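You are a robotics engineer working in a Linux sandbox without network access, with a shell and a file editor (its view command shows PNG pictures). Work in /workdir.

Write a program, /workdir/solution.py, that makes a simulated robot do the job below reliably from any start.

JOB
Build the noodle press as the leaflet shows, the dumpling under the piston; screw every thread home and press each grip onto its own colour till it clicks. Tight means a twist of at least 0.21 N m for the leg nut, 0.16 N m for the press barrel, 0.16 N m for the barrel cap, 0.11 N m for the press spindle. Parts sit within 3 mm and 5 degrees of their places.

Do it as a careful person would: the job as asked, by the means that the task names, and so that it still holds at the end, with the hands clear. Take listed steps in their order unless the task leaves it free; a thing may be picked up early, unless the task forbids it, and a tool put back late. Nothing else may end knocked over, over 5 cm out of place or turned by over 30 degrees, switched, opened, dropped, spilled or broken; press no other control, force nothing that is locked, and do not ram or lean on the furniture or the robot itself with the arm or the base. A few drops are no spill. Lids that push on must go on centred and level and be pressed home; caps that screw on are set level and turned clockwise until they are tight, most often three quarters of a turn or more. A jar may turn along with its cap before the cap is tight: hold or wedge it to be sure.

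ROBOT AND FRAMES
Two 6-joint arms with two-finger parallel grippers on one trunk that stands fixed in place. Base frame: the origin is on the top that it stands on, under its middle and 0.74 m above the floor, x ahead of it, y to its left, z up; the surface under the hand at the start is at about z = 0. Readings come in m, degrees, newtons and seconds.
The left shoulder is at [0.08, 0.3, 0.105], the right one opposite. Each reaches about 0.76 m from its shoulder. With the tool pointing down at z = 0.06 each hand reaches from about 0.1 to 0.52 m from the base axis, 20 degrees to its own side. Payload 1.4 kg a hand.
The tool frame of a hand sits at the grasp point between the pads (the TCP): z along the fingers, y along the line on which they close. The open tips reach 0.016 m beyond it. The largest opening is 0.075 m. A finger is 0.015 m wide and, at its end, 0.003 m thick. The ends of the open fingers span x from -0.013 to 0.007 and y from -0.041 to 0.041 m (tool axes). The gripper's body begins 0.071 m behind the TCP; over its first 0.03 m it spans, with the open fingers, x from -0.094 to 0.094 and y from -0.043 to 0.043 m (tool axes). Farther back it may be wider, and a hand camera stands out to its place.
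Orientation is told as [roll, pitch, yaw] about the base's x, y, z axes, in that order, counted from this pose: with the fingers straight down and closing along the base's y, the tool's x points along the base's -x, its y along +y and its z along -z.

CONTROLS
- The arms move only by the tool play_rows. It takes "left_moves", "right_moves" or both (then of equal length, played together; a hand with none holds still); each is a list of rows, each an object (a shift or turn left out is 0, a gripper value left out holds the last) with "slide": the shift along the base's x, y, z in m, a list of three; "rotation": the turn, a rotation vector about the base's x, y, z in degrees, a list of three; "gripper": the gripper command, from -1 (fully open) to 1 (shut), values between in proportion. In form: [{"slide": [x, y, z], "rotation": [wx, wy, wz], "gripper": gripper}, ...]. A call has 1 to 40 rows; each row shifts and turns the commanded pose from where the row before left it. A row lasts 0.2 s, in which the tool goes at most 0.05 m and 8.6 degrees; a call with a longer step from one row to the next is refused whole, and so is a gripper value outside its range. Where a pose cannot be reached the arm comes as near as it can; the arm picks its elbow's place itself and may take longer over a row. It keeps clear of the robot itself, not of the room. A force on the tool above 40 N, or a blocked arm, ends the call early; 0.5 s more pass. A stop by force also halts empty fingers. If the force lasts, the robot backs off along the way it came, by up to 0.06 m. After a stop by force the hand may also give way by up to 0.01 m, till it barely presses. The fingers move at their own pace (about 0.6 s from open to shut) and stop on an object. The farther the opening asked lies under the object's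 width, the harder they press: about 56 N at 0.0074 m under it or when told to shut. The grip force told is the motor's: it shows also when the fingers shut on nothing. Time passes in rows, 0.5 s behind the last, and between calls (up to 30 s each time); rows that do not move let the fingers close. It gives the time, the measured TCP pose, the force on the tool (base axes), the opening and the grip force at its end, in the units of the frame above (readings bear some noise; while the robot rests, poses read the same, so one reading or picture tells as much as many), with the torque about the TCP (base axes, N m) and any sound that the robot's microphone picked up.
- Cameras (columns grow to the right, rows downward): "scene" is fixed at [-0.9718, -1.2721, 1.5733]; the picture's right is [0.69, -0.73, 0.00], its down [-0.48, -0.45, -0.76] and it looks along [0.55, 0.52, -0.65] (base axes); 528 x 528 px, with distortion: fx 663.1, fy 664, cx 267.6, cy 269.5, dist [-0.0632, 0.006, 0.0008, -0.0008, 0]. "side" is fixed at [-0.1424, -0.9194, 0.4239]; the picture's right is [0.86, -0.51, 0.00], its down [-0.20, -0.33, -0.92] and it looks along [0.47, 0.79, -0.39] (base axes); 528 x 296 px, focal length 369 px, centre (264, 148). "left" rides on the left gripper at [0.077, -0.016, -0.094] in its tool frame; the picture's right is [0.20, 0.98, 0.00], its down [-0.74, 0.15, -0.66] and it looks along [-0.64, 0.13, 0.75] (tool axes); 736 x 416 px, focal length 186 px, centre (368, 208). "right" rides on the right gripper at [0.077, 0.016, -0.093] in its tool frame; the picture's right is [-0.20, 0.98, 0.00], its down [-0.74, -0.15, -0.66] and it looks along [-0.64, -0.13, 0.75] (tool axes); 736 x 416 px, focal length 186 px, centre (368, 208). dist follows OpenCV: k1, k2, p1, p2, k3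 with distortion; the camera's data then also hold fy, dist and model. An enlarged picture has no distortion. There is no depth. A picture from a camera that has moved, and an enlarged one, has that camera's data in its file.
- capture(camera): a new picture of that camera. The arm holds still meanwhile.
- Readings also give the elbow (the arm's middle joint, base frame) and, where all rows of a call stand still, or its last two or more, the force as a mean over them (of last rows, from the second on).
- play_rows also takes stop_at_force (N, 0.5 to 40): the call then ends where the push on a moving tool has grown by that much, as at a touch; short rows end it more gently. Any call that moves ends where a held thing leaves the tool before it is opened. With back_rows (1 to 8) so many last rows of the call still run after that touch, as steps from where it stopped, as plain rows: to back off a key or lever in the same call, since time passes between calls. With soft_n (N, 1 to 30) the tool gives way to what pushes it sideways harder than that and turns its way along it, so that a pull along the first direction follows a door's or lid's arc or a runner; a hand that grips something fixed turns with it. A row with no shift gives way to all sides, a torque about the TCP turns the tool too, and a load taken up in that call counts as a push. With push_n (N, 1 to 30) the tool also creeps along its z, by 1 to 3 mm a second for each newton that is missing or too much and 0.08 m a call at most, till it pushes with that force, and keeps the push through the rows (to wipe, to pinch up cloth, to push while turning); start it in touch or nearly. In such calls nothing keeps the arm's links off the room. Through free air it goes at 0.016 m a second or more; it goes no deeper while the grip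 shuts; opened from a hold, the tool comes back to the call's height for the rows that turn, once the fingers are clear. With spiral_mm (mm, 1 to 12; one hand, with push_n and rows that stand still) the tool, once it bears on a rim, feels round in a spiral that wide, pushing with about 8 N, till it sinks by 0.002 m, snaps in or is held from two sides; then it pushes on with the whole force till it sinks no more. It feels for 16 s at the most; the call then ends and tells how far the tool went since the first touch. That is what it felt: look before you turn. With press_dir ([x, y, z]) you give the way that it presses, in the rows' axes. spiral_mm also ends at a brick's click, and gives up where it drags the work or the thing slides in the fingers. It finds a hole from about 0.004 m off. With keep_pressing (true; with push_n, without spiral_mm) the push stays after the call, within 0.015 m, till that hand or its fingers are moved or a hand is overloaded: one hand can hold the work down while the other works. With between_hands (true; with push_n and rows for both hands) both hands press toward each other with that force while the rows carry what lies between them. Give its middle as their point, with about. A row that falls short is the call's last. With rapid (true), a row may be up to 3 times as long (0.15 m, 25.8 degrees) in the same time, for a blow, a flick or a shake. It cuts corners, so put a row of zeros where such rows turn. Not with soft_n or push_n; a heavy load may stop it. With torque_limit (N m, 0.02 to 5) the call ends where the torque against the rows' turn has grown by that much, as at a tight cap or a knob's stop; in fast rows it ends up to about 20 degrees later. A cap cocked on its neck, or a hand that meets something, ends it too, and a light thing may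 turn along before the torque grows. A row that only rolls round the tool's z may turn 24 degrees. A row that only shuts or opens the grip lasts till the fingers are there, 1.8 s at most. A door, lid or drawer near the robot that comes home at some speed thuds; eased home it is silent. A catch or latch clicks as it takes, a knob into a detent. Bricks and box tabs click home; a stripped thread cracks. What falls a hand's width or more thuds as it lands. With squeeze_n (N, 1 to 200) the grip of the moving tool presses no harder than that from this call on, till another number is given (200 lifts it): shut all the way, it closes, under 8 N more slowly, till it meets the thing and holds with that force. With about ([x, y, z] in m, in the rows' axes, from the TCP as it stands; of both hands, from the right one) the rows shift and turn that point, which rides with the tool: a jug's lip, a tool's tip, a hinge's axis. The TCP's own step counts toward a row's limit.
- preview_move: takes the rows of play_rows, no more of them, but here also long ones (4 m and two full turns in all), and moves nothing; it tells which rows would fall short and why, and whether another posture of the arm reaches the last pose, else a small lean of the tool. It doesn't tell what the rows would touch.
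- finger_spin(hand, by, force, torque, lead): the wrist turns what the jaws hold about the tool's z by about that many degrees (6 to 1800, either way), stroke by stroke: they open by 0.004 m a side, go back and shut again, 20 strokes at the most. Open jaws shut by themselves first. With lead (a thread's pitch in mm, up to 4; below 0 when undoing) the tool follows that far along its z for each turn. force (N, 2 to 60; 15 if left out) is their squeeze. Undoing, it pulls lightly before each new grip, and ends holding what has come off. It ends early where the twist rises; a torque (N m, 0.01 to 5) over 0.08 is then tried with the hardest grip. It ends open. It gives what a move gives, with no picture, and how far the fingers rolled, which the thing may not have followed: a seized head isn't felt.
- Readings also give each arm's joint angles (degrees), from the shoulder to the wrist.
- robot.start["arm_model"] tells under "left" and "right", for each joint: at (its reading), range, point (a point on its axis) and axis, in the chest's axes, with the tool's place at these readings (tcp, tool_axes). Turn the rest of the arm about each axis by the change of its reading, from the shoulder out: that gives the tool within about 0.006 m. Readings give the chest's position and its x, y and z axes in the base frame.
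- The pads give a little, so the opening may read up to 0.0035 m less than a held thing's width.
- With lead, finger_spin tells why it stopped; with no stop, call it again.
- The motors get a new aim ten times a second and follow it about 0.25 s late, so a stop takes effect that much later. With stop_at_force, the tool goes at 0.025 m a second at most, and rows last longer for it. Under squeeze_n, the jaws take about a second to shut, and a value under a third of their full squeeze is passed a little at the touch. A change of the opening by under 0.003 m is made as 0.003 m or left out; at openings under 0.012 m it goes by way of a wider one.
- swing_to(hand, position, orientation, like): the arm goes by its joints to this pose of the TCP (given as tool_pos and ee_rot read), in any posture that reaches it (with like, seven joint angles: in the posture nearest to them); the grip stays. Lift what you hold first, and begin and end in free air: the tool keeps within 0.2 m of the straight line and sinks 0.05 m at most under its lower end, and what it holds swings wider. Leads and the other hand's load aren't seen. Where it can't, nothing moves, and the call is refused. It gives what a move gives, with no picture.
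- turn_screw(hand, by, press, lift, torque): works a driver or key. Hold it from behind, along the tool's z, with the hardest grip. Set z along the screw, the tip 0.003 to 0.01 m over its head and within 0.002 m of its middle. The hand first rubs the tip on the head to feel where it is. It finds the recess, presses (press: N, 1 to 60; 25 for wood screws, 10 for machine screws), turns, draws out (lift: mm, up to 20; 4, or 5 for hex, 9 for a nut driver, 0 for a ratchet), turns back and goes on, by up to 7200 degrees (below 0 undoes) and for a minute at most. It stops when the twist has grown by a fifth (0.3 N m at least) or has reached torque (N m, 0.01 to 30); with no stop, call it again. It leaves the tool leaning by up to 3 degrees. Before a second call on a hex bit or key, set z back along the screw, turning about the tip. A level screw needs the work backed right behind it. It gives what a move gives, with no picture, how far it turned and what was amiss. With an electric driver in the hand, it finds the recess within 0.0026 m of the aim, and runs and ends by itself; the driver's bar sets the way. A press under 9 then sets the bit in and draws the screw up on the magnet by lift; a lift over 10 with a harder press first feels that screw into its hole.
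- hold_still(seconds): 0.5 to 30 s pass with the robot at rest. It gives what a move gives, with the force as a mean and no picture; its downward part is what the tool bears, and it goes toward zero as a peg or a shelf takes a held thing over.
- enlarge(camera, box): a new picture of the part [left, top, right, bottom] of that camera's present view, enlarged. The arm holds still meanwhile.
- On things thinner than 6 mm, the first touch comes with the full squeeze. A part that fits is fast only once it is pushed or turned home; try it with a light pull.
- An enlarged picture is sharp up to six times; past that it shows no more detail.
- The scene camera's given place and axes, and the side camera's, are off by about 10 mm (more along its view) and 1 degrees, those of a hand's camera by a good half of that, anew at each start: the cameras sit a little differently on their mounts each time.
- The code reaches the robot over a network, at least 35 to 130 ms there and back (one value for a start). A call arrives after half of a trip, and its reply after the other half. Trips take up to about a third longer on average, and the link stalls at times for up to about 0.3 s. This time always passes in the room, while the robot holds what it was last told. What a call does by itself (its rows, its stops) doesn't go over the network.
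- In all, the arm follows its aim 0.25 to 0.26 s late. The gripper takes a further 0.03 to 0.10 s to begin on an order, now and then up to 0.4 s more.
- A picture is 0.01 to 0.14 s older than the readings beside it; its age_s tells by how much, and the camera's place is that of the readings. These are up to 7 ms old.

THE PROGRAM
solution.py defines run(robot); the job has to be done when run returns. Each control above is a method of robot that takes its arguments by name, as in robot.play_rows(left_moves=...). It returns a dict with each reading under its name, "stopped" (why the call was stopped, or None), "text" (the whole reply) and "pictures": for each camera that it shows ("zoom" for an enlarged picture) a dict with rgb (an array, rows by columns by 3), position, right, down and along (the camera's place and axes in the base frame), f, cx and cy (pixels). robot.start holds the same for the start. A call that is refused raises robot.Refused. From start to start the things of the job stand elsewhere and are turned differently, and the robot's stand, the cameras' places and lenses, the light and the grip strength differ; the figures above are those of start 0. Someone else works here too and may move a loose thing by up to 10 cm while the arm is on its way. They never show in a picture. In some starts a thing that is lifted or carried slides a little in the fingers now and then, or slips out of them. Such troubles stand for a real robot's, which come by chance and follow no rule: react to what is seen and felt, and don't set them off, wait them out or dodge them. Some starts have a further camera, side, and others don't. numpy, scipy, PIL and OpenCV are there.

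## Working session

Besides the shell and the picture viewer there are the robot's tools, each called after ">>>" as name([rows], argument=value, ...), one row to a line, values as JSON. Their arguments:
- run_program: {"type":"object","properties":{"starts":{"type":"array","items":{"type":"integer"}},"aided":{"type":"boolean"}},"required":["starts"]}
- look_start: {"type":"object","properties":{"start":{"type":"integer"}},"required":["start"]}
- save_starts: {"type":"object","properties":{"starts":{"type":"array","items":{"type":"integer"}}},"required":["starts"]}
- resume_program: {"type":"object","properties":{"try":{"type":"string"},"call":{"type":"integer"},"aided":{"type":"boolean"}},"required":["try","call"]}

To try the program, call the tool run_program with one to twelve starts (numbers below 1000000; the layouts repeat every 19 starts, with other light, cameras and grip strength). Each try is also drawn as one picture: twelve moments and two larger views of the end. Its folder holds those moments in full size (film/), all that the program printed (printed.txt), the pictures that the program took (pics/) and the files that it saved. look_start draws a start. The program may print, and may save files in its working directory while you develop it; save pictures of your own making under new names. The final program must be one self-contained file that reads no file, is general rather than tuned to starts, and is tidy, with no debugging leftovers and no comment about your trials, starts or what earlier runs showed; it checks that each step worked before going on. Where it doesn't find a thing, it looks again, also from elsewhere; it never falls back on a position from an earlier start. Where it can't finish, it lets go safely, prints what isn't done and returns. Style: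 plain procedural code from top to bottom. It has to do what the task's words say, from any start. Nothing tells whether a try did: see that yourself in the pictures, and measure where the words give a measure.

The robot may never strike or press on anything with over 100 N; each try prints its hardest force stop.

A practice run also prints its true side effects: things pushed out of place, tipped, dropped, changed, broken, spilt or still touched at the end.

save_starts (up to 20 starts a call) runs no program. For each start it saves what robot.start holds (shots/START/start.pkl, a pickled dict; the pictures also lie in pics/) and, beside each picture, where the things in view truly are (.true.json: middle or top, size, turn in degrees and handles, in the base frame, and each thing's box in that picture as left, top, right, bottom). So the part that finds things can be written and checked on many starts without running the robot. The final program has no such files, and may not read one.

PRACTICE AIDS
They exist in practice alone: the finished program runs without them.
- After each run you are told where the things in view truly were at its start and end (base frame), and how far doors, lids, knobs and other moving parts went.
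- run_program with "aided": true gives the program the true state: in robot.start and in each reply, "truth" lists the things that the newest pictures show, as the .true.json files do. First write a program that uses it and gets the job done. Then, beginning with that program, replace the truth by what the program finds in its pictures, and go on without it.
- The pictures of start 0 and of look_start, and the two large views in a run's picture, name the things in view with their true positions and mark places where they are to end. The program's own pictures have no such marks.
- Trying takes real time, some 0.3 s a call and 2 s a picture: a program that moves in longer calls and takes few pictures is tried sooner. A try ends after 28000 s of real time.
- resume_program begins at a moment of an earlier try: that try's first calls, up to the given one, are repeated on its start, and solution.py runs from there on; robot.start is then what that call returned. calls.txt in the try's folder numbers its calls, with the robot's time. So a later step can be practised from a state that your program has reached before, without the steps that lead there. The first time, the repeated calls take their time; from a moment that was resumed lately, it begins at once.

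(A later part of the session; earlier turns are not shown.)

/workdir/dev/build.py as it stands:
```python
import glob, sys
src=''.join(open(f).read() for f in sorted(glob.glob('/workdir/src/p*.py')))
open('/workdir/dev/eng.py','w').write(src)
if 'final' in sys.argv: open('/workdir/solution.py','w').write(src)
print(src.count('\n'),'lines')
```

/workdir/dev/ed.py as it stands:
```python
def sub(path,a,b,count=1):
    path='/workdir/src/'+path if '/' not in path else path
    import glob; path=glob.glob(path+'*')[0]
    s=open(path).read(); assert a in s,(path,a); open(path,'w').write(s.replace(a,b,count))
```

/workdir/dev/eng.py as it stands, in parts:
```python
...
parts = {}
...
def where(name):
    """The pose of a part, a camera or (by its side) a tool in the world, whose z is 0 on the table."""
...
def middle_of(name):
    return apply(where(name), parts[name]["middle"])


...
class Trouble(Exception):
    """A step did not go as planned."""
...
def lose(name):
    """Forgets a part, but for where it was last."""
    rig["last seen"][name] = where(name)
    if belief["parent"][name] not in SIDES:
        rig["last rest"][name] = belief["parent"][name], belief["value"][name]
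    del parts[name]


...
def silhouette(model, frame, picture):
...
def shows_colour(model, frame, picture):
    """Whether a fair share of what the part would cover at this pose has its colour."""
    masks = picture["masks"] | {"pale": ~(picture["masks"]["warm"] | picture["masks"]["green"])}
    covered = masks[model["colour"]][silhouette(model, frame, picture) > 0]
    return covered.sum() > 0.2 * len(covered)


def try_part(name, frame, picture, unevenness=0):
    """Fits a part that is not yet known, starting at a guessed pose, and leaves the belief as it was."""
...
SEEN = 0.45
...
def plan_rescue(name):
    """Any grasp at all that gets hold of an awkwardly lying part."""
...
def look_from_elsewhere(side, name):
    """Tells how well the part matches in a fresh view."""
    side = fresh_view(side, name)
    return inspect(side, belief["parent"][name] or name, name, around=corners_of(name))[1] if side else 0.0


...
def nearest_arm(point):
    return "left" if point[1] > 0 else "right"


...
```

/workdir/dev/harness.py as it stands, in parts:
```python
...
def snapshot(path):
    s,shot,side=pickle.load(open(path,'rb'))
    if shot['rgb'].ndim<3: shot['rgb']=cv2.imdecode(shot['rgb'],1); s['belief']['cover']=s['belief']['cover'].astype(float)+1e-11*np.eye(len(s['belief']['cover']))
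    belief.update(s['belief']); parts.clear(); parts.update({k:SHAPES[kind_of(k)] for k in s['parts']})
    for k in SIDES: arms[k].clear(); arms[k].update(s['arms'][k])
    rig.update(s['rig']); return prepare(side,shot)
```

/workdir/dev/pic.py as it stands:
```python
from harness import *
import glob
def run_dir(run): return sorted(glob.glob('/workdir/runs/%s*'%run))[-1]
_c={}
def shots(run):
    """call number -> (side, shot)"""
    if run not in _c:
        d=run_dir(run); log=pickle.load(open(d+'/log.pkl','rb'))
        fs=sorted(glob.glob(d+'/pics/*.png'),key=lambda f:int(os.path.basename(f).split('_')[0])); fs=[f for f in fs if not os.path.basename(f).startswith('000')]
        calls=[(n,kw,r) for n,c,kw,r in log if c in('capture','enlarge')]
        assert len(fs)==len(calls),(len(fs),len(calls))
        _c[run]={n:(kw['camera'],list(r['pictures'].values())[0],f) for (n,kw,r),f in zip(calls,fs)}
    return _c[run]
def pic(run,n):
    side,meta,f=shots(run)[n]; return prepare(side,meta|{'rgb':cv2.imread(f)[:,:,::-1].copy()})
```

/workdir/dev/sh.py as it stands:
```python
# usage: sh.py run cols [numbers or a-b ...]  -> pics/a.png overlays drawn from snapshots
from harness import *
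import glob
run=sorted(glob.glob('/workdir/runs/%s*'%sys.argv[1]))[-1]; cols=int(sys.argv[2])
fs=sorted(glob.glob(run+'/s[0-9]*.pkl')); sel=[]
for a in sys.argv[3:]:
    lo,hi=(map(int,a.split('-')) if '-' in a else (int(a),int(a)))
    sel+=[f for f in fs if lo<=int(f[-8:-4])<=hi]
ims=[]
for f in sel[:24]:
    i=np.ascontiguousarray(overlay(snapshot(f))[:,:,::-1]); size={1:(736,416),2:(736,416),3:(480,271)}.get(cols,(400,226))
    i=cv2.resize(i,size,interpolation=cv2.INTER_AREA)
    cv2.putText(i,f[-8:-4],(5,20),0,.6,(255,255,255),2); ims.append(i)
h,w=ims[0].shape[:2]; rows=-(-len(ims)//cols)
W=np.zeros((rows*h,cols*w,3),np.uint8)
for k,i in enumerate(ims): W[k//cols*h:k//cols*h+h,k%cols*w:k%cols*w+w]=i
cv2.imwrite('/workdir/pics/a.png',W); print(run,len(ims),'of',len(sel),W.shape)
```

```bash
cd /workdir && cat src/p8_fitting.py src/p9_screwing.py; grep -n '"pale"\|"white"' src/*.py | cut -c1-170
```

```text
# ---------------------------------------------------------------- putting parts in

ENTRIES = {
    # heights over the seat in mm at which the part meets its mouth and at which the hand has taken it far enough,
    # the radius of the fit (below 0 if the part has the hole), and the tilt in degrees with which it is worked in
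    "dish": (3.5, 0, 40, 0),
    "leg": (22, 0, 9.9, 15),
    "plate": (25.6, 0, -4.75, 0),
    "nut": (15.6, 7, -4, 12),
    "die": (7, 0, 27, 6),
    "barrel": (7, 5.6, -31, 6),
    "dumpling": (75, 54, 21, 0),
    "piston": (39, 2, 24, 7),
    "cap": (10, 8, -28, 6),
    "spindle": (21, 18, 6, 0),
    "red grip": (17.7, 4, -3.8, 12),
    "green grip": (17.7, 4, -3.8, 12),
}


def move_part(side, name, frames, pace=0.5, touch=False):
    """Takes the held part through these poses."""
    return play(side, joints_for(side, tool_for(name, frames)), pace, touch=touch)


def tipped(name, mouth, azimuth, shift, height, share=1.0):
    """The part over its mouth, tipped toward the azimuth, its lowest point that far past the wall and that high."""
    radius, tilt = ENTRIES[kind_of(name)][2:]
    toe = pose([abs(radius) * MM, 0, 0])
    return (mouth @ spin(2, azimuth) @ pose([np.sign(radius) * shift, 0, height]) @ toe @ spin(1, share * tilt * DEG)
            @ inverse(toe) @ spin(2, -azimuth))


def tip_in(side, name, mouth, azimuth):
    """Dips one edge of the part past the rim, slides it against the wall and stands the part up."""
    radius, tilt = ENTRIES[kind_of(name)][2:]
    aside, dip = min(3.5, 0.5 * abs(radius)) * MM, min(2.2, abs(radius) * tilt * DEG) * MM
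    for height in (7 * MM, 2.5 * MM, -dip):
        move_part(side, name, tipped(name, mouth, azimuth, -aside, height))
    move_part(side, name, tipped(name, mouth, azimuth, 5 * MM, -dip), 0.08, touch=True)
    upright = [tipped(name, mouth, azimuth, 4.5 * MM, -dip - (1 - share) * 2 * MM, share) for share in (0.5, 0)]
    move_part(side, name, np.array([*upright, mouth @ raised(-5 * MM)]), 0.3, touch=True)


def tipping_ways(side, name, mouth):
    """The azimuths toward which the part can be tipped, the easiest first; a grip must not push the spindle loose."""
    azimuths = np.arange(45, 405, 90 if kind_of(name) == "leg" else 30) * DEG
    if "grip" in name:
        pushes = -(mouth @ spin(2, azimuths))[:, :3, 0]
        azimuths = azimuths[np.cross((mouth - where("spindle"))[:3, 3], pushes)[:, 2] < 0.012]
    tools = tool_for(name, np.array([[tipped(name, mouth, one, shift, -2 * MM) for one in azimuths] for shift in (-4 * MM, 6 * MM)]))
    costs = path_cost(side, tools)
    room = clearance(side, joints_for(side, tools[0]), arms[side]["gap"])
    return [azimuths[index] for index in np.argsort(costs) if costs[index] < np.inf and room[index] > -0.5 * MM]


def work_down(side, name, frame):
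    """Lowers a part that has entered, and rocks a leg or the plate where it jams on the way."""
    lower(side, name, frame)
    for _ in range(3 * (kind_of(name) in ("leg", "plate"))):
        jammed = 2 * MM < miss_of(name, frame)[2] < (ENTRIES[kind_of(name)][0] - 4) * MM
        if not jammed or height_over_table(where(side), CAMERA_BALLS) < 4 * MM:
            return
        angles = np.linspace(0, 4 * np.pi, 25)[1:]
        sway = np.c_[np.cos(angles), np.sin(angles), -angles / 8, np.sin(angles), np.cos(angles), np.sin(angles / 2)]
        move_part(side, name, where(name) @ nudge(sway * spread(2, 2, 1.5, 1)), 0.25, touch=True)
        lower(side, name, frame)


def slack_of(name):
    """How far off its seat's axis a part may seem to be when it has gone in."""
    return {"dish": 3.5, "dumpling": 4, "piston": 2}.get(name, 1.4) * MM


def aim_at(side, name, mouth, attempt, felt):
    """Where to try the mouth this time; pictures err most along the line of sight, which the rim's felt height shows."""
    sight = mouth[:3, 3] - where(side + " camera")[:3, 3]
    sight /= length(sight)
    unsure = min(attempt, 4) / 4
    deeper = felt * sight[2] / max(sight[2] ** 2, 0.25) * chance.uniform(1 - unsure, 1) + chance.normal() * unsure * 0.8 * MM
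    aside = chance.normal(size=6) * unsure * spread(0.5, 0, 0, min(1.5, 0.04 / parts[name]["girth"]))
    return pose(deeper * sight) @ mouth @ nudge(aside)


def push_in(side, name, mouth):
    """Centres the part over the mouth and lowers it straight; a level hand, as on a grip, gives way the most."""
    move_part(side, name, mouth @ raised(5 * MM))
    settle(side, tool_for(name, mouth @ raised(2 * MM)), 0.7 * MM)
    move_part(side, name, mouth @ raised((-8 if "grip" in name else -4.5) * MM), 0.05, touch=True)
    if name == "spindle":
        move_part(side, name, mouth @ raised(-4 * MM) @ spin(2, -np.array([5, 10, 15, 20]) * DEG), 0.5, touch=True)


def holds_fast(side):
    """Pulls lightly, and tells whether the held part has caught in its thread."""
    heights = []
    for _ in range(3):
        slide_to(side, raised(2.5 * MM) @ where(side), 0.1, touch=True)
        heights.append(where(side)[2, 3])
    if heights[-1] - heights[0] > 3 * MM:
        return False
    slide_to(side, raised(-1 * MM) @ where(side), 0.1, touch=True)
    return True


def enter(side, name, holder, seat):
    """Works the held part into the mouth over its seat, as far as the hand can take it; tells whether it went in."""
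    height, enough, _, tilt = ENTRIES[kind_of(name)]
    shallow = height - enough < 3.2
    by_turns = shallow or "grip" in name
    felt = 0.0
    for attempt in range(8):
        mouth = aim_at(side, name, where(holder) @ seat @ raised(height * MM), attempt, felt)
        if strain(side, tool_for(name, mouth @ raised(-5 * MM))) == np.inf:
            break
        ways = tipping_ways(side, name, mouth) if tilt and not (by_turns and attempt % 2 == 0) else []
        if ways:
            tip_in(side, name, mouth, ways[attempt // (1 + by_turns) % min(len(ways), 4)])
        else:
            push_in(side, name, mouth)
        doubt("base", spread(0.4, 0, 0, 0.2))
        for needed in (2.5 * MM, 0.8 * MM):
            if miss_of(name, mouth)[2] < -needed and not shallow:
                work_down(side, name, where(holder) @ seat @ raised(enough * MM))
                if miss_of(name, mouth)[2] < -6.5 * MM and length(miss_of(name, mouth)[:2]) < 5 * MM:
                    return True
            look_at_fit(side, name, holder, seat)
            mouth = where(holder) @ seat @ raised(height * MM)
            miss = miss_of(name, mouth)
            centred = length(miss[:2]) < slack_of(name) * (1 + attempt / 6)
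            if centred and name != "spindle" and miss[2] < (0 if shallow else -min(6, 0.6 * (height - enough))) * MM:
                return True
            if shallow or not centred or miss[2] > -0.8 * MM:
                break
        if shallow and length(miss[:2]) < 4 * MM and holds_fast(side):
            return True
        felt = np.clip(miss[2] + 0.4 * MM, -2 * MM, 2 * MM)
        slide_to(side, raised(8 * MM - miss_of(name, mouth)[2]) @ where(side), 0.2)
        look_at_fit(side, name, holder, seat)
    slide_to(side, raised(0.025) @ where(side), 0.2)
    return False


def look_at_fit(side, name, holder, seat):
    around = np.vstack([corners_of(name), apply(where(holder) @ seat, parts[name]["corners"])])
    matches = inspect(side, holder, name, around=around)
    if rig["base astray"] and matches[0] < SEEN:
        lose("base")
        raise Trouble("the base is no longer where it was")
    check_held(side, name, matches[1])


# ---------------------------------------------------------------- screwing

THREADS = {  # the pitch in mm, and the grasps for turning
    "nut": (1.25, [((0, 0), (12,), 27, (0,), 0, 0)]),
    "barrel": (2, [((0, 0), (36,), 55, (0,), 0, 0)]),
    "cap": (2, [((0, 0), (3,), 62, (0,), 0, 0)]),
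    "spindle": (4, [((x, 0), (55.5,), 16.5, (0, 180), tilt, abs(tilt) / 45 + abs(x) / 40)
                    for x in (0, -17, 17) for tilt in (-42, -32, -22, -12, 0, 12, 22, 32, 42)]),
}
TIGHT = 0.5  # N m: more than any of the threads needs, by more than the joints' friction adds to the reading
STROKE_STEP = 5 * DEG
NIP = 3 * DEG


def pitch_of(name):
    """How far the part sinks as it is turned by one radian."""
    return THREADS[kind_of(name)][0] * MM / (2 * np.pi)


def sweeps_of(free):
    """How far clockwise a stroke can go from each step of a full turn, given at which steps the hand is free."""
    sweeps, count = np.zeros(free.shape), free.shape[-1]
    for index in range(2 * count - 1, -1, -1):
        sweeps[..., index % count] = free[..., index % count] * (sweeps[..., (index + 1) % count] + STROKE_STEP)
    return sweeps - STROKE_STEP


def joints_round(side, name, grasps):
    return joints_for(side, where(name) @ spin(2, -np.arange(0, 2 * np.pi, STROKE_STEP)) @ grasps[..., None, :, :])


def free_sweeps(side, name, grasp, gap):
    joints = joints_round(side, name, grasp)
    return sweeps_of((joint_room(joints) > 4 * DEG) & (clearance(side, joints, gap, skip=[name, OTHER[side]]) > 0))


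def plan_stroke(side, name):
    """The grasp, in the part's frame, from which the hand can turn the part farthest."""
    grasps, widths, dislikes = grasps_of(THREADS[kind_of(name)][1])
    starts = slice(1 if parts[name]["repeats"] else None)
    if name == "spindle":
        balls = moved_balls(grasps, np.vstack([hand_balls(widths[0] + more) for more in (5 * MM, OPENING)]))
        rooms = distance_to(parts[name], balls[..., :3].reshape(-1, 3)).reshape(len(grasps), -1) - balls[..., 3]
        dislikes = dislikes + 9 * (rooms.min(axis=1) < 0.4 * MM)
    bounds = sweeps_of(joint_room(joints_round(side, name, grasps)) > 4 * DEG)[:, starts].max(axis=1) - 0.3 * dislikes
    best = {"worth": -np.inf}
    for number in np.argsort(-bounds)[:12]:
        if bounds[number] > best["worth"]:
            sweeps = free_sweeps(side, name, grasps[number], open_gap(widths[number]))[starts]
            plan = {"grasp": spin(2, -sweeps.argmax() * STROKE_STEP) @ grasps[number], "width": widths[number],
                    "sweep": sweeps.max(), "worth": sweeps.max() - 0.3 * dislikes[number]}
            best = max(best, plan, key=lambda one: one["worth"])
    return best


def wind(side, name, angle, pace, lead=0.0, **options):
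    """Turns the part on clockwise, the motors being ahead by the lead; tells how far it went and what stopped it."""
    frame, tool, joints = where(name), where(side), arms[side]["joints"]
    angles = lead + np.linspace(0, angle, 3 + int(abs(angle) / STROKE_STEP))[1:]
    tools = frame @ raised(-angles * pitch_of(name)) @ spin(2, -angles) @ inverse(frame) @ tool
    stopped = play(side, joints_for(side, tools), pace, touch=True, **options)
    if arms[side]["gap"] < 10 * MM:
        lose(name)
        raise Trouble("the fingers did not close on it")
    rough = (joints - arms[side]["joints"])[[0, 5]].sum()
    done = rough - heading(spin(2, rough) @ where(side) @ inverse(tool))
    if belief["parent"][name] != side:
        belief["value"][name] = belief["value"][name] @ raised(-done * pitch_of(name)) @ spin(2, -done)
        doubt(name, spread(0.05, 0.3, 0.1, 4))
    return done, stopped


def swing_back(side, name, plan):
    """Opens the hand and takes it to the stroke's start: round the part if that way is free."""
    here, gap, start = inverse(where(name)) @ where(side), open_gap(plan["width"]), where(name) @ plan["grasp"]
    angle = heading(plan["grasp"] @ inverse(here)) % (2 * np.pi)
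    angle -= 2 * np.pi * (angle > 300 * DEG)
    shares = np.linspace(0, 1, 3 + int(abs(angle) / STROKE_STEP))[1:]
    joints = joints_for(side, where(name) @ spin(2, shares * angle) @ between(here, spin(2, -angle) @ plan["grasp"], shares))
    smooth = np.abs(np.diff(joints, axis=0)).max() < 25 * DEG
    if smooth and length(apply(here, PAD) - apply(plan["grasp"], PAD)) < 0.03 and clearance(side, joints, gap)[len(joints) // 8:].min() > -0.5 * MM:
        stopped = play(side, joints, 2.4, gap=gap, squeeze_n=200)
    else:
        set_gap(side, max(gap, arms[side]["gap"]), squeeze_n=200)
        get_clear(side)
        set_gap(side, gap)
        stopped = not come_to(side, start)
    if stopped:
        raise Trouble("the hand could not get round it")
    miss = miss_of(side, start)
    if abs(miss[2]) > 1.5 * MM or length(miss[:2]) > 3 * MM:
        settle(side, start, 1.5 * MM)


def twist_on(side, name):
    """The torque with which the hand turns the part clockwise about its own axis."""
    return (arms[side]["torque"] + np.cross((where(side) - where(name))[:3, 3], arms[side]["force"]))[2]


def tighten(side, name, sweep, twist=TIGHT):
    """Turns the seated part on in small steps, with the hardest grip; tells whether the twist was reached."""
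    set_gap(side, 0, squeeze_n=200)
    lead = 0.0
    for _ in range(min(round(sweep / NIP), 20)):
        done, stopped = wind(side, name, NIP, 0.3, lead)
        lead += NIP - done
        if stopped or twist_on(side, name) > twist:
            return not stopped
    return False


def note_coaxial(name, holder, seat):
    """Takes in that the part is on its seat's axis, at whatever height and turn."""
    here = inverse(where(holder) @ seat) @ where(name)
    constrain(name, holder, seat @ raised(here[2, 3]) @ spin(2, heading(here)), spread(0.3, 100, 0.5, 100))


def height_in_thread(side, name, holder, seat):
    """Looks at the part and tells how far it is above its seat."""
    confirm(side, name)
    miss = miss_of(name, where(holder) @ seat)
    if length(miss[:2]) > 2.5 * MM or lean(inverse(where(holder) @ seat) @ where(name)) > 4 * DEG:
        raise Trouble("it does not sit in its thread")
    note_coaxial(name, holder, seat)
    return miss[2]


def screw_home(side, name, holder, seat):
    """Turns a part that sits in its thread, stroke by stroke, till it is seated and tight."""
    if plan_stroke(OTHER[side], name)["worth"] > 1.3 * max(plan_stroke(side, name)["worth"], 0) + 15 * DEG:
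        withdraw(side)
        side = OTHER[side]
    park(OTHER[side])
    travel_left = ENTRIES[kind_of(name)][1] * MM / pitch_of(name) + 4 * np.pi
    stopped = None
    for stroke in range(60):
        if stroke % 2 == 0 or stopped or name == "spindle":
            height = height_in_thread(side, name, holder, seat)
        plan = plan_stroke(side, name)
        if plan["worth"] < 5 * DEG or travel_left < 0:
            break
        swing_back(side, name, plan)
        if stopped and height < 2.5 * MM:
            if tighten(side, name, plan["sweep"]):
                withdraw(side)
                return
            stopped, travel_left = None, travel_left - np.pi
            continue
        squeeze = np.clip(0.54 / plan["width"], 9, 20)
        done, stopped = wind(side, name, plan["sweep"], 2.4, gap=0, squeeze_n=squeeze, torque_limit=0.13)
        travel_left -= max(done, np.pi / 2)
        if stopped:
            set_gap(side, open_gap(plan["width"]), squeeze_n=200)
    raise Trouble("it did not come tight")
src/p2_shapes.py:97:    "dish": shape("pale", 0, turned([(0, 0), (38, 0), (55.7, 28), (36, 2), (0, 2)], (1, 2), (1,))),
src/p2_shapes.py:99:        "pale", 4, block(7, 7, 0, 70.4, shown="top bottom sides"), turned([(4, 70.4), (4, 95), (3, 96), (0, 96)], (2,), (0,))),
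src/p2_shapes.py:110:    "die": shape("pale", 0, turned([(0, 0), (27, 0), (27, 15), (24.5, 15), (24.5, 3), (0, 3)], (1, 2, 3), (1,))),
src/p2_shapes.py:114:    "dumpling": shape("pale", 0, turned(
src/p2_shapes.py:117:        "pale", 0, turned([(0, 0), (24, 0), (24, 10), (8, 10), (8, 29), (7, 30), (0, 30)], (1, 2, 5), (1, 3))),
src/p2_shapes.py:122:        "pale", 1, rounded_block(52, 7.9, 52.1, 60.9, 2), turned([(0, 0), (4.8, 0), (5.8, 1.5), (5.8, 52)], (1,), (2,)),
src/p2_shapes.py:129:        "pale", 1, solid([(x, y, z) for y in (-213, 213) for x, z in ((0, 0), (157, 266), (190, 0))]),
src/p4_sight.py:22:            "pale": ((yellow < -0.08) | dark | (bright > 0.3)) & ~strong, "shiny": red | brown | brass | (bright < -1.2),
src/p4_sight.py:23:            "white": yellow < 0.035}
src/p4_sight.py:128:    if colour == "pale" and name != "dumpling":
src/p4_sight.py:130:    mask = picture["masks"][{"green": "green", "dark": "pale", "brass": "shiny", "pale": "white"}.get(colour, "warm")]
src/p6_finding.py:138:    masks = picture["masks"] | {"pale": ~(picture["masks"]["warm"] | picture["masks"]["green"])}
src/p6_finding.py:175:    for colour in ("dark", "brown", "red", "brass", "green", "pale"):
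```

```bash
cd /workdir && for r in runs/08[0-9]* runs/09*; do echo -n "$r: "; grep -o "dumpling [0-9.]*" $r/matches.txt 2>/dev/null | head -14 | cut -d' ' -f2 | tr '\n' ' '; echo; done; cat > /tmp/a.py <<'E'
import sys; sys.path.insert(0,'/workdir/dev')
from pic import *
snapshot('/workdir/runs/090_start13/s0087.pkl'); fr=where('dumpling')
snapshot('/workdir/runs/090_start13/s0082.pkl')
for n in (83,84):
    z=pic('090_start13',n)
    for k in range(3):
        r=try_part('dumpling',fr,z); print(n,r and (round(r['match'],2),r['extent']))
E
python /tmp/a.py
```

```text
runs/080_start10: 
runs/081_start10: 
runs/082_start10: 
runs/083_start10: 
runs/084_start10: 
runs/085_start10: 
runs/086_start10: 
runs/087_start10: 
runs/088_start10: 
runs/089_start10: 
runs/090_start12: 0.78 0.89 0.87 0.75 0.91 0.94 0.98 0.97 0.97 0.99 0.92 0.82 0.90 0.95 
runs/090_start13: 
83 (np.float64(0.34), np.float64(319.75921794516734))
83 (np.float64(0.5), np.float64(320.55409508955927))
83 (np.float64(0.3), np.float64(302.97308028582654))
84 None
84 None
84 None
```

```bash
cd /workdir && PYTHONPATH=dev python - <<'E'
from ed import sub
sub('p6','''def shows_colour(model, frame, picture):
    """Whether a fair share of what the part would cover at this pose has its colour."""
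    masks = picture["masks"] | {"pale": ~(picture["masks"]["warm"] | picture["masks"]["green"])}
    covered = masks[model["colour"]][silhouette(model, frame, picture) > 0]
    return covered.sum() > 0.2 * len(covered)
''','''def shows_colour(name, frame, picture):
    """Whether a fair share of what the part would cover at this pose has its colour."""
    masks = picture["masks"]
    pale = masks["white"] & ~masks["dark"] if name == "dumpling" else ~(masks["warm"] | masks["green"])
    covered = (masks | {"pale": pale})[parts[name]["colour"]][silhouette(parts[name], frame, picture) > 0]
    return covered.sum() > (0.4 if name == "dumpling" else 0.2) * len(covered)
''')
sub('p6','not shows_colour(parts[name], fitted, picture)','not shows_colour(name, fitted, picture)')
sub('p6','''    if not best or best["match"] < 0.55 or best["extent"] < 250:''','''    if not best or best["match"] < (0.65 if best["name"] == "dumpling" else 0.55) or best["extent"] < 250:''')
sub('pa','''        else:
            rescue = plan_rescue(name)
''','''        elif look_from_elsewhere(nearest_arm(middle_of(name)), name) < SEEN:
            lose(name)
            raise Trouble("it is no longer where it was")
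        else:
            rescue = plan_rescue(name)
''')
E
python dev/build.py; cat dev/stress.py dev/full.py dev/tr.sh; cp dev/stress.py solution.py
```

```text
2648 lines
import sys; sys.path.insert(0,'/workdir/dev')
from traced import *
def run(robot):
    eng.ATTEMPTS=8
    stress2([s[0] for s in STEPS[9:]],seed=int(time.time())); go_on()
    traced_run(robot)
import sys; sys.path.insert(0,'/workdir/dev')
from traced import *
import contextlib
def run(robot):
    eng.ATTEMPTS=5
    with open('trace.txt','w',buffering=1) as f, contextlib.redirect_stdout(f):
        guard(whole)(robot)
    L=open('trace.txt').read().split('\n')
    keep=[l[:130] for l in L if l and not l.startswith((' ','==','[')) or 'FAILED' in l or 'SLID' in l]
    print('\n'.join(keep[-25:]))
#!/bin/bash
# compact trace: tr.sh RUN [width]
grep -v "wind\|height\|^==\|entered\|stopped in row.*torque\| fit \|lowered" /workdir/runs/$1*/trace.txt | cut -c1-${2:-150}
echo fits: $(awk '/ take /{if(n)printf "%s:%d ",nm,n; n=0; nm=$4$5} / fit /{n++} END{printf "%s:%d\n",nm,n}' /workdir/runs/$1*/trace.txt)
grep "^==" /workdir/runs/$1*/trace.txt | tail -1
```

>>> run_program(starts=[9], aided=true)

```text
start 9: the program ran to its end; ended at 2070 s after 1642 calls; force stops 0; side effects: none; picture: runs/091_start9/film.png
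truly, at the start (base frame, m): press base middle [0.369, -0.254, 0.018], turned 98.0 degrees; noodle dish middle [0.158, 0.192, 0.014], turned 90.0 degrees; press leg middle [0.339, -0.416, 0.054], turned -72.0 degrees; press leg middle [0.354, -0.464, 0.054], turned -72.0 degrees; press leg middle [0.37, -0.511, 0.054], turned -72.0 degrees; press top plate middle [0.291, -0.018, 0.009], turned -67.0 degrees; noodle die middle [0.088, -0.537, 0.008], turned 22.0 degrees; rice dumpling middle [0.526, 0.063, 0.018], turned -63.0 degrees; press piston middle [0.178, -0.584, 0.015], turned -113.0 degrees; leg nut middle [0.421, -0.65, 0.007], turned -172.0 degrees; leg nut middle [0.133, -0.237, 0.007], turned -26.0 degrees; leg nut middle [0.214, -0.453, 0.007], turned -164.0 degrees; press barrel middle [0.412, 0.262, 0.039], turned 95.0 degrees; barrel cap middle [0.141, -0.387, 0.014], turned -96.0 degrees; press spindle middle [0.388, -0.568, 0.046], turned 18.0 degrees; red spindle grip middle [0.15, -0.676, 0.011], turned -155.0 degrees
truly, at the end (base frame, m): 
dumpling: the fingers did not close on it
dumpling: the fingers did not close on it
dumpling: the fingers did not close on it
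dumpling: it is no longer where it was
piston: it is no longer where it was
piston: what was taken for it is something else
piston: what was taken for it is something else
piston: what was taken for it is something else
piston: what was taken for it is something else
piston: what was taken for it is something else
piston: what was taken for it is something else
[1376 t1772] FAILED piston []
cap: it is not where it was put
cap: what was taken for it is something else
cap: what was taken for it is something else
cap: it is not where it was put
cap: it is not where it was put
cap: it is no longer where it was
cap: it is no longer where it was
[1641 t2066] FAILED cap []
Not done: piston, cap, spindle, red grip, green grip
```

```bash
cd /workdir; dev/tr.sh 091 170 | grep -v "comb " | sed -n '/DONE die/,$p' | head -120
```

```text
[563 t843] DONE die [([0.368, -0.253], 111.0, 0, 0.094)]
[690 t848] take barrel right cost 4.50 placing 1.24 tilt 53 [0.397 0.266 0.   ]
   [706] heard: thud
[706 t970] DROP barrel u 0.65 at [ 0.456 -0.15   0.163] base [ 0.369 -0.251]
barrel: dropped
[709 t973] find barrel
   [711 t975] looked from elsewhere barrel 0.03 []
   [725 t990] way round barrel 0.77
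   [725 t990] way round barrel 0.37
[725 t990] found barrel [ 0.512 -0.24   0.036] lean 98 [([0.503, -0.286], -7.0, 97, -0.022)]
[725 t990] take barrel right cost 2.33 placing 0.81 tilt 60 [ 0.512 -0.24   0.036]
   [733 t1000] way round barrel 0.88
   [733 t1000] way round barrel 0.37
   [745 t1019] SLID barrel 0.70 [-1.3  5.9  0.6  5.   1.   0. ]
   [751 t1026] SLID barrel 0.64 [-3.4 13.4  2.4 10.8  3.3 -4.5]
   [784 t1101] tighten barrel [18.0, -96.0, 114.0, 98.0]
   [793 t1113] tightened True twist 0.59 F[ 4 -1  2] T0.59 g53.8 [18.0, -96.0, 100.0, 98.0]
[796 t1117] DONE barrel [([0.369, -0.253], 100.0, 0, 0.094)]
[796 t1117] take dumpling right cost 3.08 placing 1.20 tilt 38 [0.515 0.071 0.   ]
   [812] heard: thud, thud
[812 t1136] DROP dumpling u 0.79 at [ 0.436 -0.192  0.216] base [ 0.368 -0.251]
dumpling: dropped
[815 t1142] find dumpling
   [817 t1144] looked from elsewhere dumpling 0.61 []
[817 t1144] found dumpling [ 0.433 -0.176  0.216] lean 8 []
[817 t1144] take dumpling right cost 1.50 placing 1.21 tilt 30 [ 0.433 -0.176  0.216]
dumpling: the fingers did not close on it
[830 t1160] take dumpling right cost 2.23 placing 1.57 tilt 53 [ 0.43  -0.172  0.218]
dumpling: the fingers did not close on it
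[844 t1177] take dumpling right cost 2.09 placing 1.45 tilt 45 [ 0.434 -0.184  0.22 ]
dumpling: the fingers did not close on it
[890 t1195] take dumpling right cost 3.84 placing 1.67 tilt 53 [ 0.429 -0.184  0.217]
dumpling: it is no longer where it was
[894 t1204] find dumpling
   [896 t1207] looked from elsewhere dumpling 0.47 []
[920 t1231] found dumpling [ 0.479 -0.199  0.022] lean 94 [([0.499, -0.2], -81.0, 86, -0.006)]
   [960 t1284] looked from elsewhere dumpling 0.98 [([0.499, -0.2], -81.0, 86, -0.006)]
[960 t1284] RESCUE dumpling left -1.5
[960 t1284] take dumpling left cost -1.47 placing 0.00 tilt 120 [ 0.479 -0.199  0.022]
   [979 t1308] SLID dumpling 0.92 [ 3.2  0.7 -0.7 -1.8 -5.8 -0. ]
[979 t1308] set down dumpling
[993 t1323] take dumpling left cost 3.20 placing 2.44 tilt 142 [0.307 0.254 0.021]
[1007 t1340] set down dumpling
[1021 t1358] take dumpling right cost 2.72 placing 1.85 tilt 150 [0.164 0.037 0.036]
   [1059 t1402] looked from elsewhere dumpling 1.00 [([0.369, -0.253], -89.0, 0, 0.097)]
[1059 t1402] DONE dumpling [([0.369, -0.253], -89.0, 0, 0.097)]
[1059 t1402] take piston right cost 0.75 placing 0.72 tilt 30 [ 0.187 -0.589  0.   ]
[1074 t1420] DROP piston u 0.86 at [ 0.368 -0.245  0.228] base [ 0.368 -0.252]
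piston: dropped
[1077 t1423] find piston
   [1079 t1427] looked from elsewhere piston 0.14 [([0.379, -0.261], -20.0, 180, 0.152)]
   [1083 t1432] looked from elsewhere piston 0.14 []
   [1094 t1443] combing; truth [([0.379, -0.261], 180, 0.152)]
   [1115 t1460] way round piston 0.43
   [1115 t1460] way round piston 0.57
[1116 t1460] found piston [ 0.504 -0.177  0.037] lean 38 []
[1116 t1460] take piston right cost 3.23 placing 1.90 tilt 53 [ 0.504 -0.177  0.037]
piston: it is no longer where it was
[1123 t1472] find piston
   [1125 t1474] looked from elsewhere piston 0.24 []
   [1146 t1494] combing; truth [([0.379, -0.261], 180, 0.152)]
   [1155 t1509] way round piston 0.30
   [1155 t1509] way round piston 0.28
piston: what was taken for it is something else
[1155 t1509] find piston
   [1157 t1512] looked from elsewhere piston 0.23 []
   [1179 t1540] combing; truth [([0.379, -0.261], 180, 0.152)]
   [1188 t1552] way round piston 0.37
   [1188 t1552] way round piston 0.32
piston: what was taken for it is something else
[1188 t1552] find piston
   [1190 t1554] looked from elsewhere piston 0.09 []
   [1230 t1595] combing; truth [([0.379, -0.261], 180, 0.152)]
   [1245 t1616] way round piston 0.46
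   [1245 t1616] way round piston 0.38
piston: what was taken for it is something else
[1245 t1616] find piston
   [1247 t1618] looked from elsewhere piston 0.20 []
   [1287 t1670] combing; truth [([0.379, -0.261], 180, 0.152)]
   [1309 t1694] way round piston 0.43
   [1309 t1694] way round piston 0.36
piston: what was taken for it is something else
[1309 t1694] find piston
   [1311 t1696] looked from elsewhere piston 0.20 []
   [1361 t1756] way round piston 0.22
   [1361 t1756] way round piston 0.06
piston: what was taken for it is something else
[1361 t1756] find piston
   [1363 t1758] looked from elsewhere piston 0.11 []
   [1376 t1772] way round piston 0.00
   [1376 t1772] way round piston 0.00
piston: what was taken for it is something else
[1376 t1772] FAILED piston []
[1380 t1774] take cap right cost 2.71 placing 1.38 tilt 23 [ 0.143 -0.393  0.   ]
   [1402] heard: thud
[1402 t1798] DROP cap u 0.54 at [ 0.275 -0.381  0.149] base [ 0.367 -0.252]
cap: dropped
[1405 t1801] find cap
   [1407 t1802] looked from elsewhere cap 0.10 []
   [1418 t1812] way round cap 0.75
   [1418 t1812] way round cap 0.40
[1418 t1812] found cap [ 0.294 -0.391  0.028] lean 180 [([0.287, -0.392], -38.0, 158, -0.01)]
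[1418 t1812] take cap right cost 2.71 placing 1.91 tilt 142 [ 0.294 -0.391  0.028]
   [1423 t1820] way round cap 0.95
   [1423 t1820] way round cap 0.53
[1432 t1829] set down cap
   [1446 t1852] looked from elsewhere cap 0.15 [([0.148, -0.542], 71.0, 180, 0.0)]
   [1448 t1854] looked from elsewhere cap 0.14 [([0.148, -0.542], 71.0, 180, 0.0)]
cap: it is not where it was put
[1448 t1854] find cap
   [1452 t1864] looked from elsewhere cap 0.13 [([0.148, -0.542], 71.0, 180, 0.0)]
   [1459 t1870] way round cap 0.69
   [1459 t1870] way round cap 0.32
cap: what was taken for it is something else
[1459 t1870] find cap
   [1462 t1873] looked from elsewhere cap 0.15 [([0.148, -0.542], 71.0, 180, 0.0)]
   [1468 t1878] way round cap 0.54
   [1468 t1878] way round cap 0.32
cap: what was taken for it is something else
[1468 t1878] find cap
```

```bash
cd /workdir && dev/tr.sh 091 170 | grep -v "comb " | sed -n '/^.1468 t1878. find cap/,$p' | head -50; grep -h -B3 "slipped out" runs/0[4-7]*/trace.txt | grep -v "^--" | cut -c1-130 | tail -50; python dev/sh.py 091 3 1436-1470
```

```text
[1468 t1878] find cap
   [1470 t1880] looked from elsewhere cap 0.14 [([0.148, -0.542], 71.0, 180, 0.0)]
   [1476 t1886] way round cap 0.51
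   [1476 t1886] way round cap 0.43
[1476 t1886] found cap [ 0.154 -0.55   0.02 ] lean 179 [([0.148, -0.542], 71.0, 180, 0.0)]
[1485 t1898] take cap right cost 4.10 placing 2.53 tilt 135 [ 0.154 -0.55   0.02 ]
   [1490 t1902] way round cap 0.57
   [1490 t1902] way round cap 0.33
[1502 t1915] set down cap
   [1513 t1934] looked from elsewhere cap 0.13 []
   [1515 t1937] looked from elsewhere cap 0.20 []
cap: it is not where it was put
[1515 t1937] find cap
   [1517 t1939] looked from elsewhere cap 0.14 []
   [1525 t1945] way round cap 0.73
   [1525 t1945] way round cap 0.47
[1525 t1945] found cap [ 0.181 -0.552  0.02 ] lean 173 [([0.173, -0.543], -81.0, 180, 0.0)]
[1539 t1960] take cap right cost 3.33 placing 1.51 tilt 135 [ 0.181 -0.552  0.02 ]
   [1545 t1965] way round cap 0.57
   [1545 t1965] way round cap 0.31
   [1551 t1972] SLID cap 0.92 [ 0.4  1.3  4.  -3.7 -4.7  0.2]
[1553 t1974] set down cap
   [1566 t1993] looked from elsewhere cap 0.23 [([0.193, -0.575], 176.0, 180, 0.0)]
   [1568 t1995] looked from elsewhere cap 0.20 [([0.193, -0.575], 176.0, 180, 0.0)]
cap: it is not where it was put
[1568 t1995] find cap
   [1570 t1999] looked from elsewhere cap 0.09 [([0.193, -0.575], 176.0, 180, 0.0)]
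   [1576 t2005] way round cap 0.91
   [1576 t2005] way round cap 0.41
[1576 t2005] found cap [ 0.199 -0.579  0.023] lean 168 [([0.193, -0.575], 176.0, 180, 0.0)]
[1610 t2036] take cap right cost 3.77 placing 2.70 tilt 135 [ 0.199 -0.579  0.023]
cap: it is no longer where it was
[1614 t2040] find cap
   [1616 t2042] looked from elsewhere cap 0.50 [([0.193, -0.575], 176.0, 180, 0.0)]
   [1622 t2048] way round cap 0.74
   [1622 t2048] way round cap 0.51
[1622 t2048] found cap [ 0.2   -0.581  0.026] lean 177 [([0.193, -0.575], 176.0, 180, 0.0)]
[1637 t2061] take cap right cost 4.42 placing 3.29 tilt 127 [ 0.2   -0.581  0.026]
cap: it is no longer where it was
[1641 t2066] FAILED cap []
Not done: piston, cap, spindle, red grip, green grip
fits: dishright:2 leg1:1 leg2:3 leg3:3 plateright:1 nut1:1 nut2:1 nut3:1 dieright:2 barrelright:4 dumplingright:1 capright:0
== [1642] end  sim 2070 real 2357 (waiting 1926)
cap: it does not sit in its thread
[737 t1075] take cap right cost 1.75 placing 1.30 tilt 30 [ 0.343 -0.24   0.167]
   [750] TROUBLE in order
cap: it slipped out of the hand
== [214] leg 3  sim 289 real 252 (waiting 211)
[214 t289] take plate right cost 1.24 placing 0.66 tilt 15 [ 0.299  0.09  -0.   ]
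   [229] TROUBLE in order
plate: it slipped out of the hand
== [406] nut 2  sim 650 real 700 (waiting 624)
[406 t650] take nut 3 right cost 0.77 placing 0.55 tilt 15 [ 0.142 -0.541  0.   ]
   [421] TROUBLE in order
nut 3: it slipped out of the hand
== [338] nut 1  sim 524 real 677 (waiting 604)
[338 t524] take nut 2 right cost 0.68 placing 0.45 tilt 15 [ 0.318 -0.323 -0.   ]
   [354] TROUBLE in order
nut 2: it slipped out of the hand
   lifted [191 t231] [-0.8  3.3 52.8  0.4  0.5] F[ 0 -1 -5] T0.03 g15.4 [(' cap', 80.0, 2, [0.029, 0.058]), ('ndle', 118.0, 2, [0.
free [195 t236] [-0.1  2.1 46.4  0.2  0.3] F[ 0 -2 -1] T-0.03 g27.4 [(' cap', 148.0, 106, [-0.015, 0.072]), ('ndle', 141.0, 106, [
held [197 t237] [-0.1  2.1 46.4  0.2  0.3] F[ 0 -1 -1] T-0.01 g0.0 [(' cap', 148.0, 106, [-0.015, 0.072]), ('ndle', 141.0, 106, [-
   [198] TROUBLE in order: it slipped out of the hand
    try: r=_order(control,**kw)
           ~~~~~~^^^^^^^^^^^^^^
  File "/workdir/dev/eng.py", line 884, in order
    raise Trouble("it slipped out of the hand")
eng.Trouble: it slipped out of the hand
   [130 t177] way round dish 0.95
   [130 t177] way round dish 0.37
   [139 t188] SLID dish 0.67 [-7.5 -4.4  3.2  2.3  1.9 -7.7]
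   [140] TROUBLE in order: it slipped out of the hand
dish: it slipped out of the hand
dish: something is in the hand's way
[150 t172] take dish right cost 2.45 placing 0.63 tilt 34 [0.16  0.194 0.001]
   [165 t183] SLID dish 0.66 [ 7.2 10.   3.6  3.2 -1.2 -5.3]
   [166] TROUBLE in order: it slipped out of the hand
dish: it slipped out of the hand
   [195 t212] way round dish 0.67
   [195 t212] way round dish 0.31
   [205 t221] SLID dish 0.43 [ 3.2  1.1  2.6  1.  -1.4 -1.5]
   [206] TROUBLE in order: it slipped out of the hand
dish: it slipped out of the hand
   [313 t266] way round dish 0.76
   [313 t266] way round dish 0.40
   [323 t276] SLID dish 0.76 [-0.6  9.6  2.  -1.8 -0.8 -0.2]
   [324] TROUBLE in order: it slipped out of the hand
dish: it slipped out of the hand
    gap asked 40.0 got 39.5 force 0.1 stopped in row 1 (left hand): the held thing left the tool; the commanded pose is now the me
   [147] stopped in row 1 (left hand): the held thing left the tool; the commanded pose is now the measured one
    gap asked 36.5 got 34.4 force 5.1 stopped in row 1 (left hand): the held thing left the tool; the commanded pose is now the me
   [149] TROUBLE in order: it slipped out of the hand
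trouble it slipped out of the hand
/workdir/runs/091_start9 11 of 11 (1084, 1440, 3)
```

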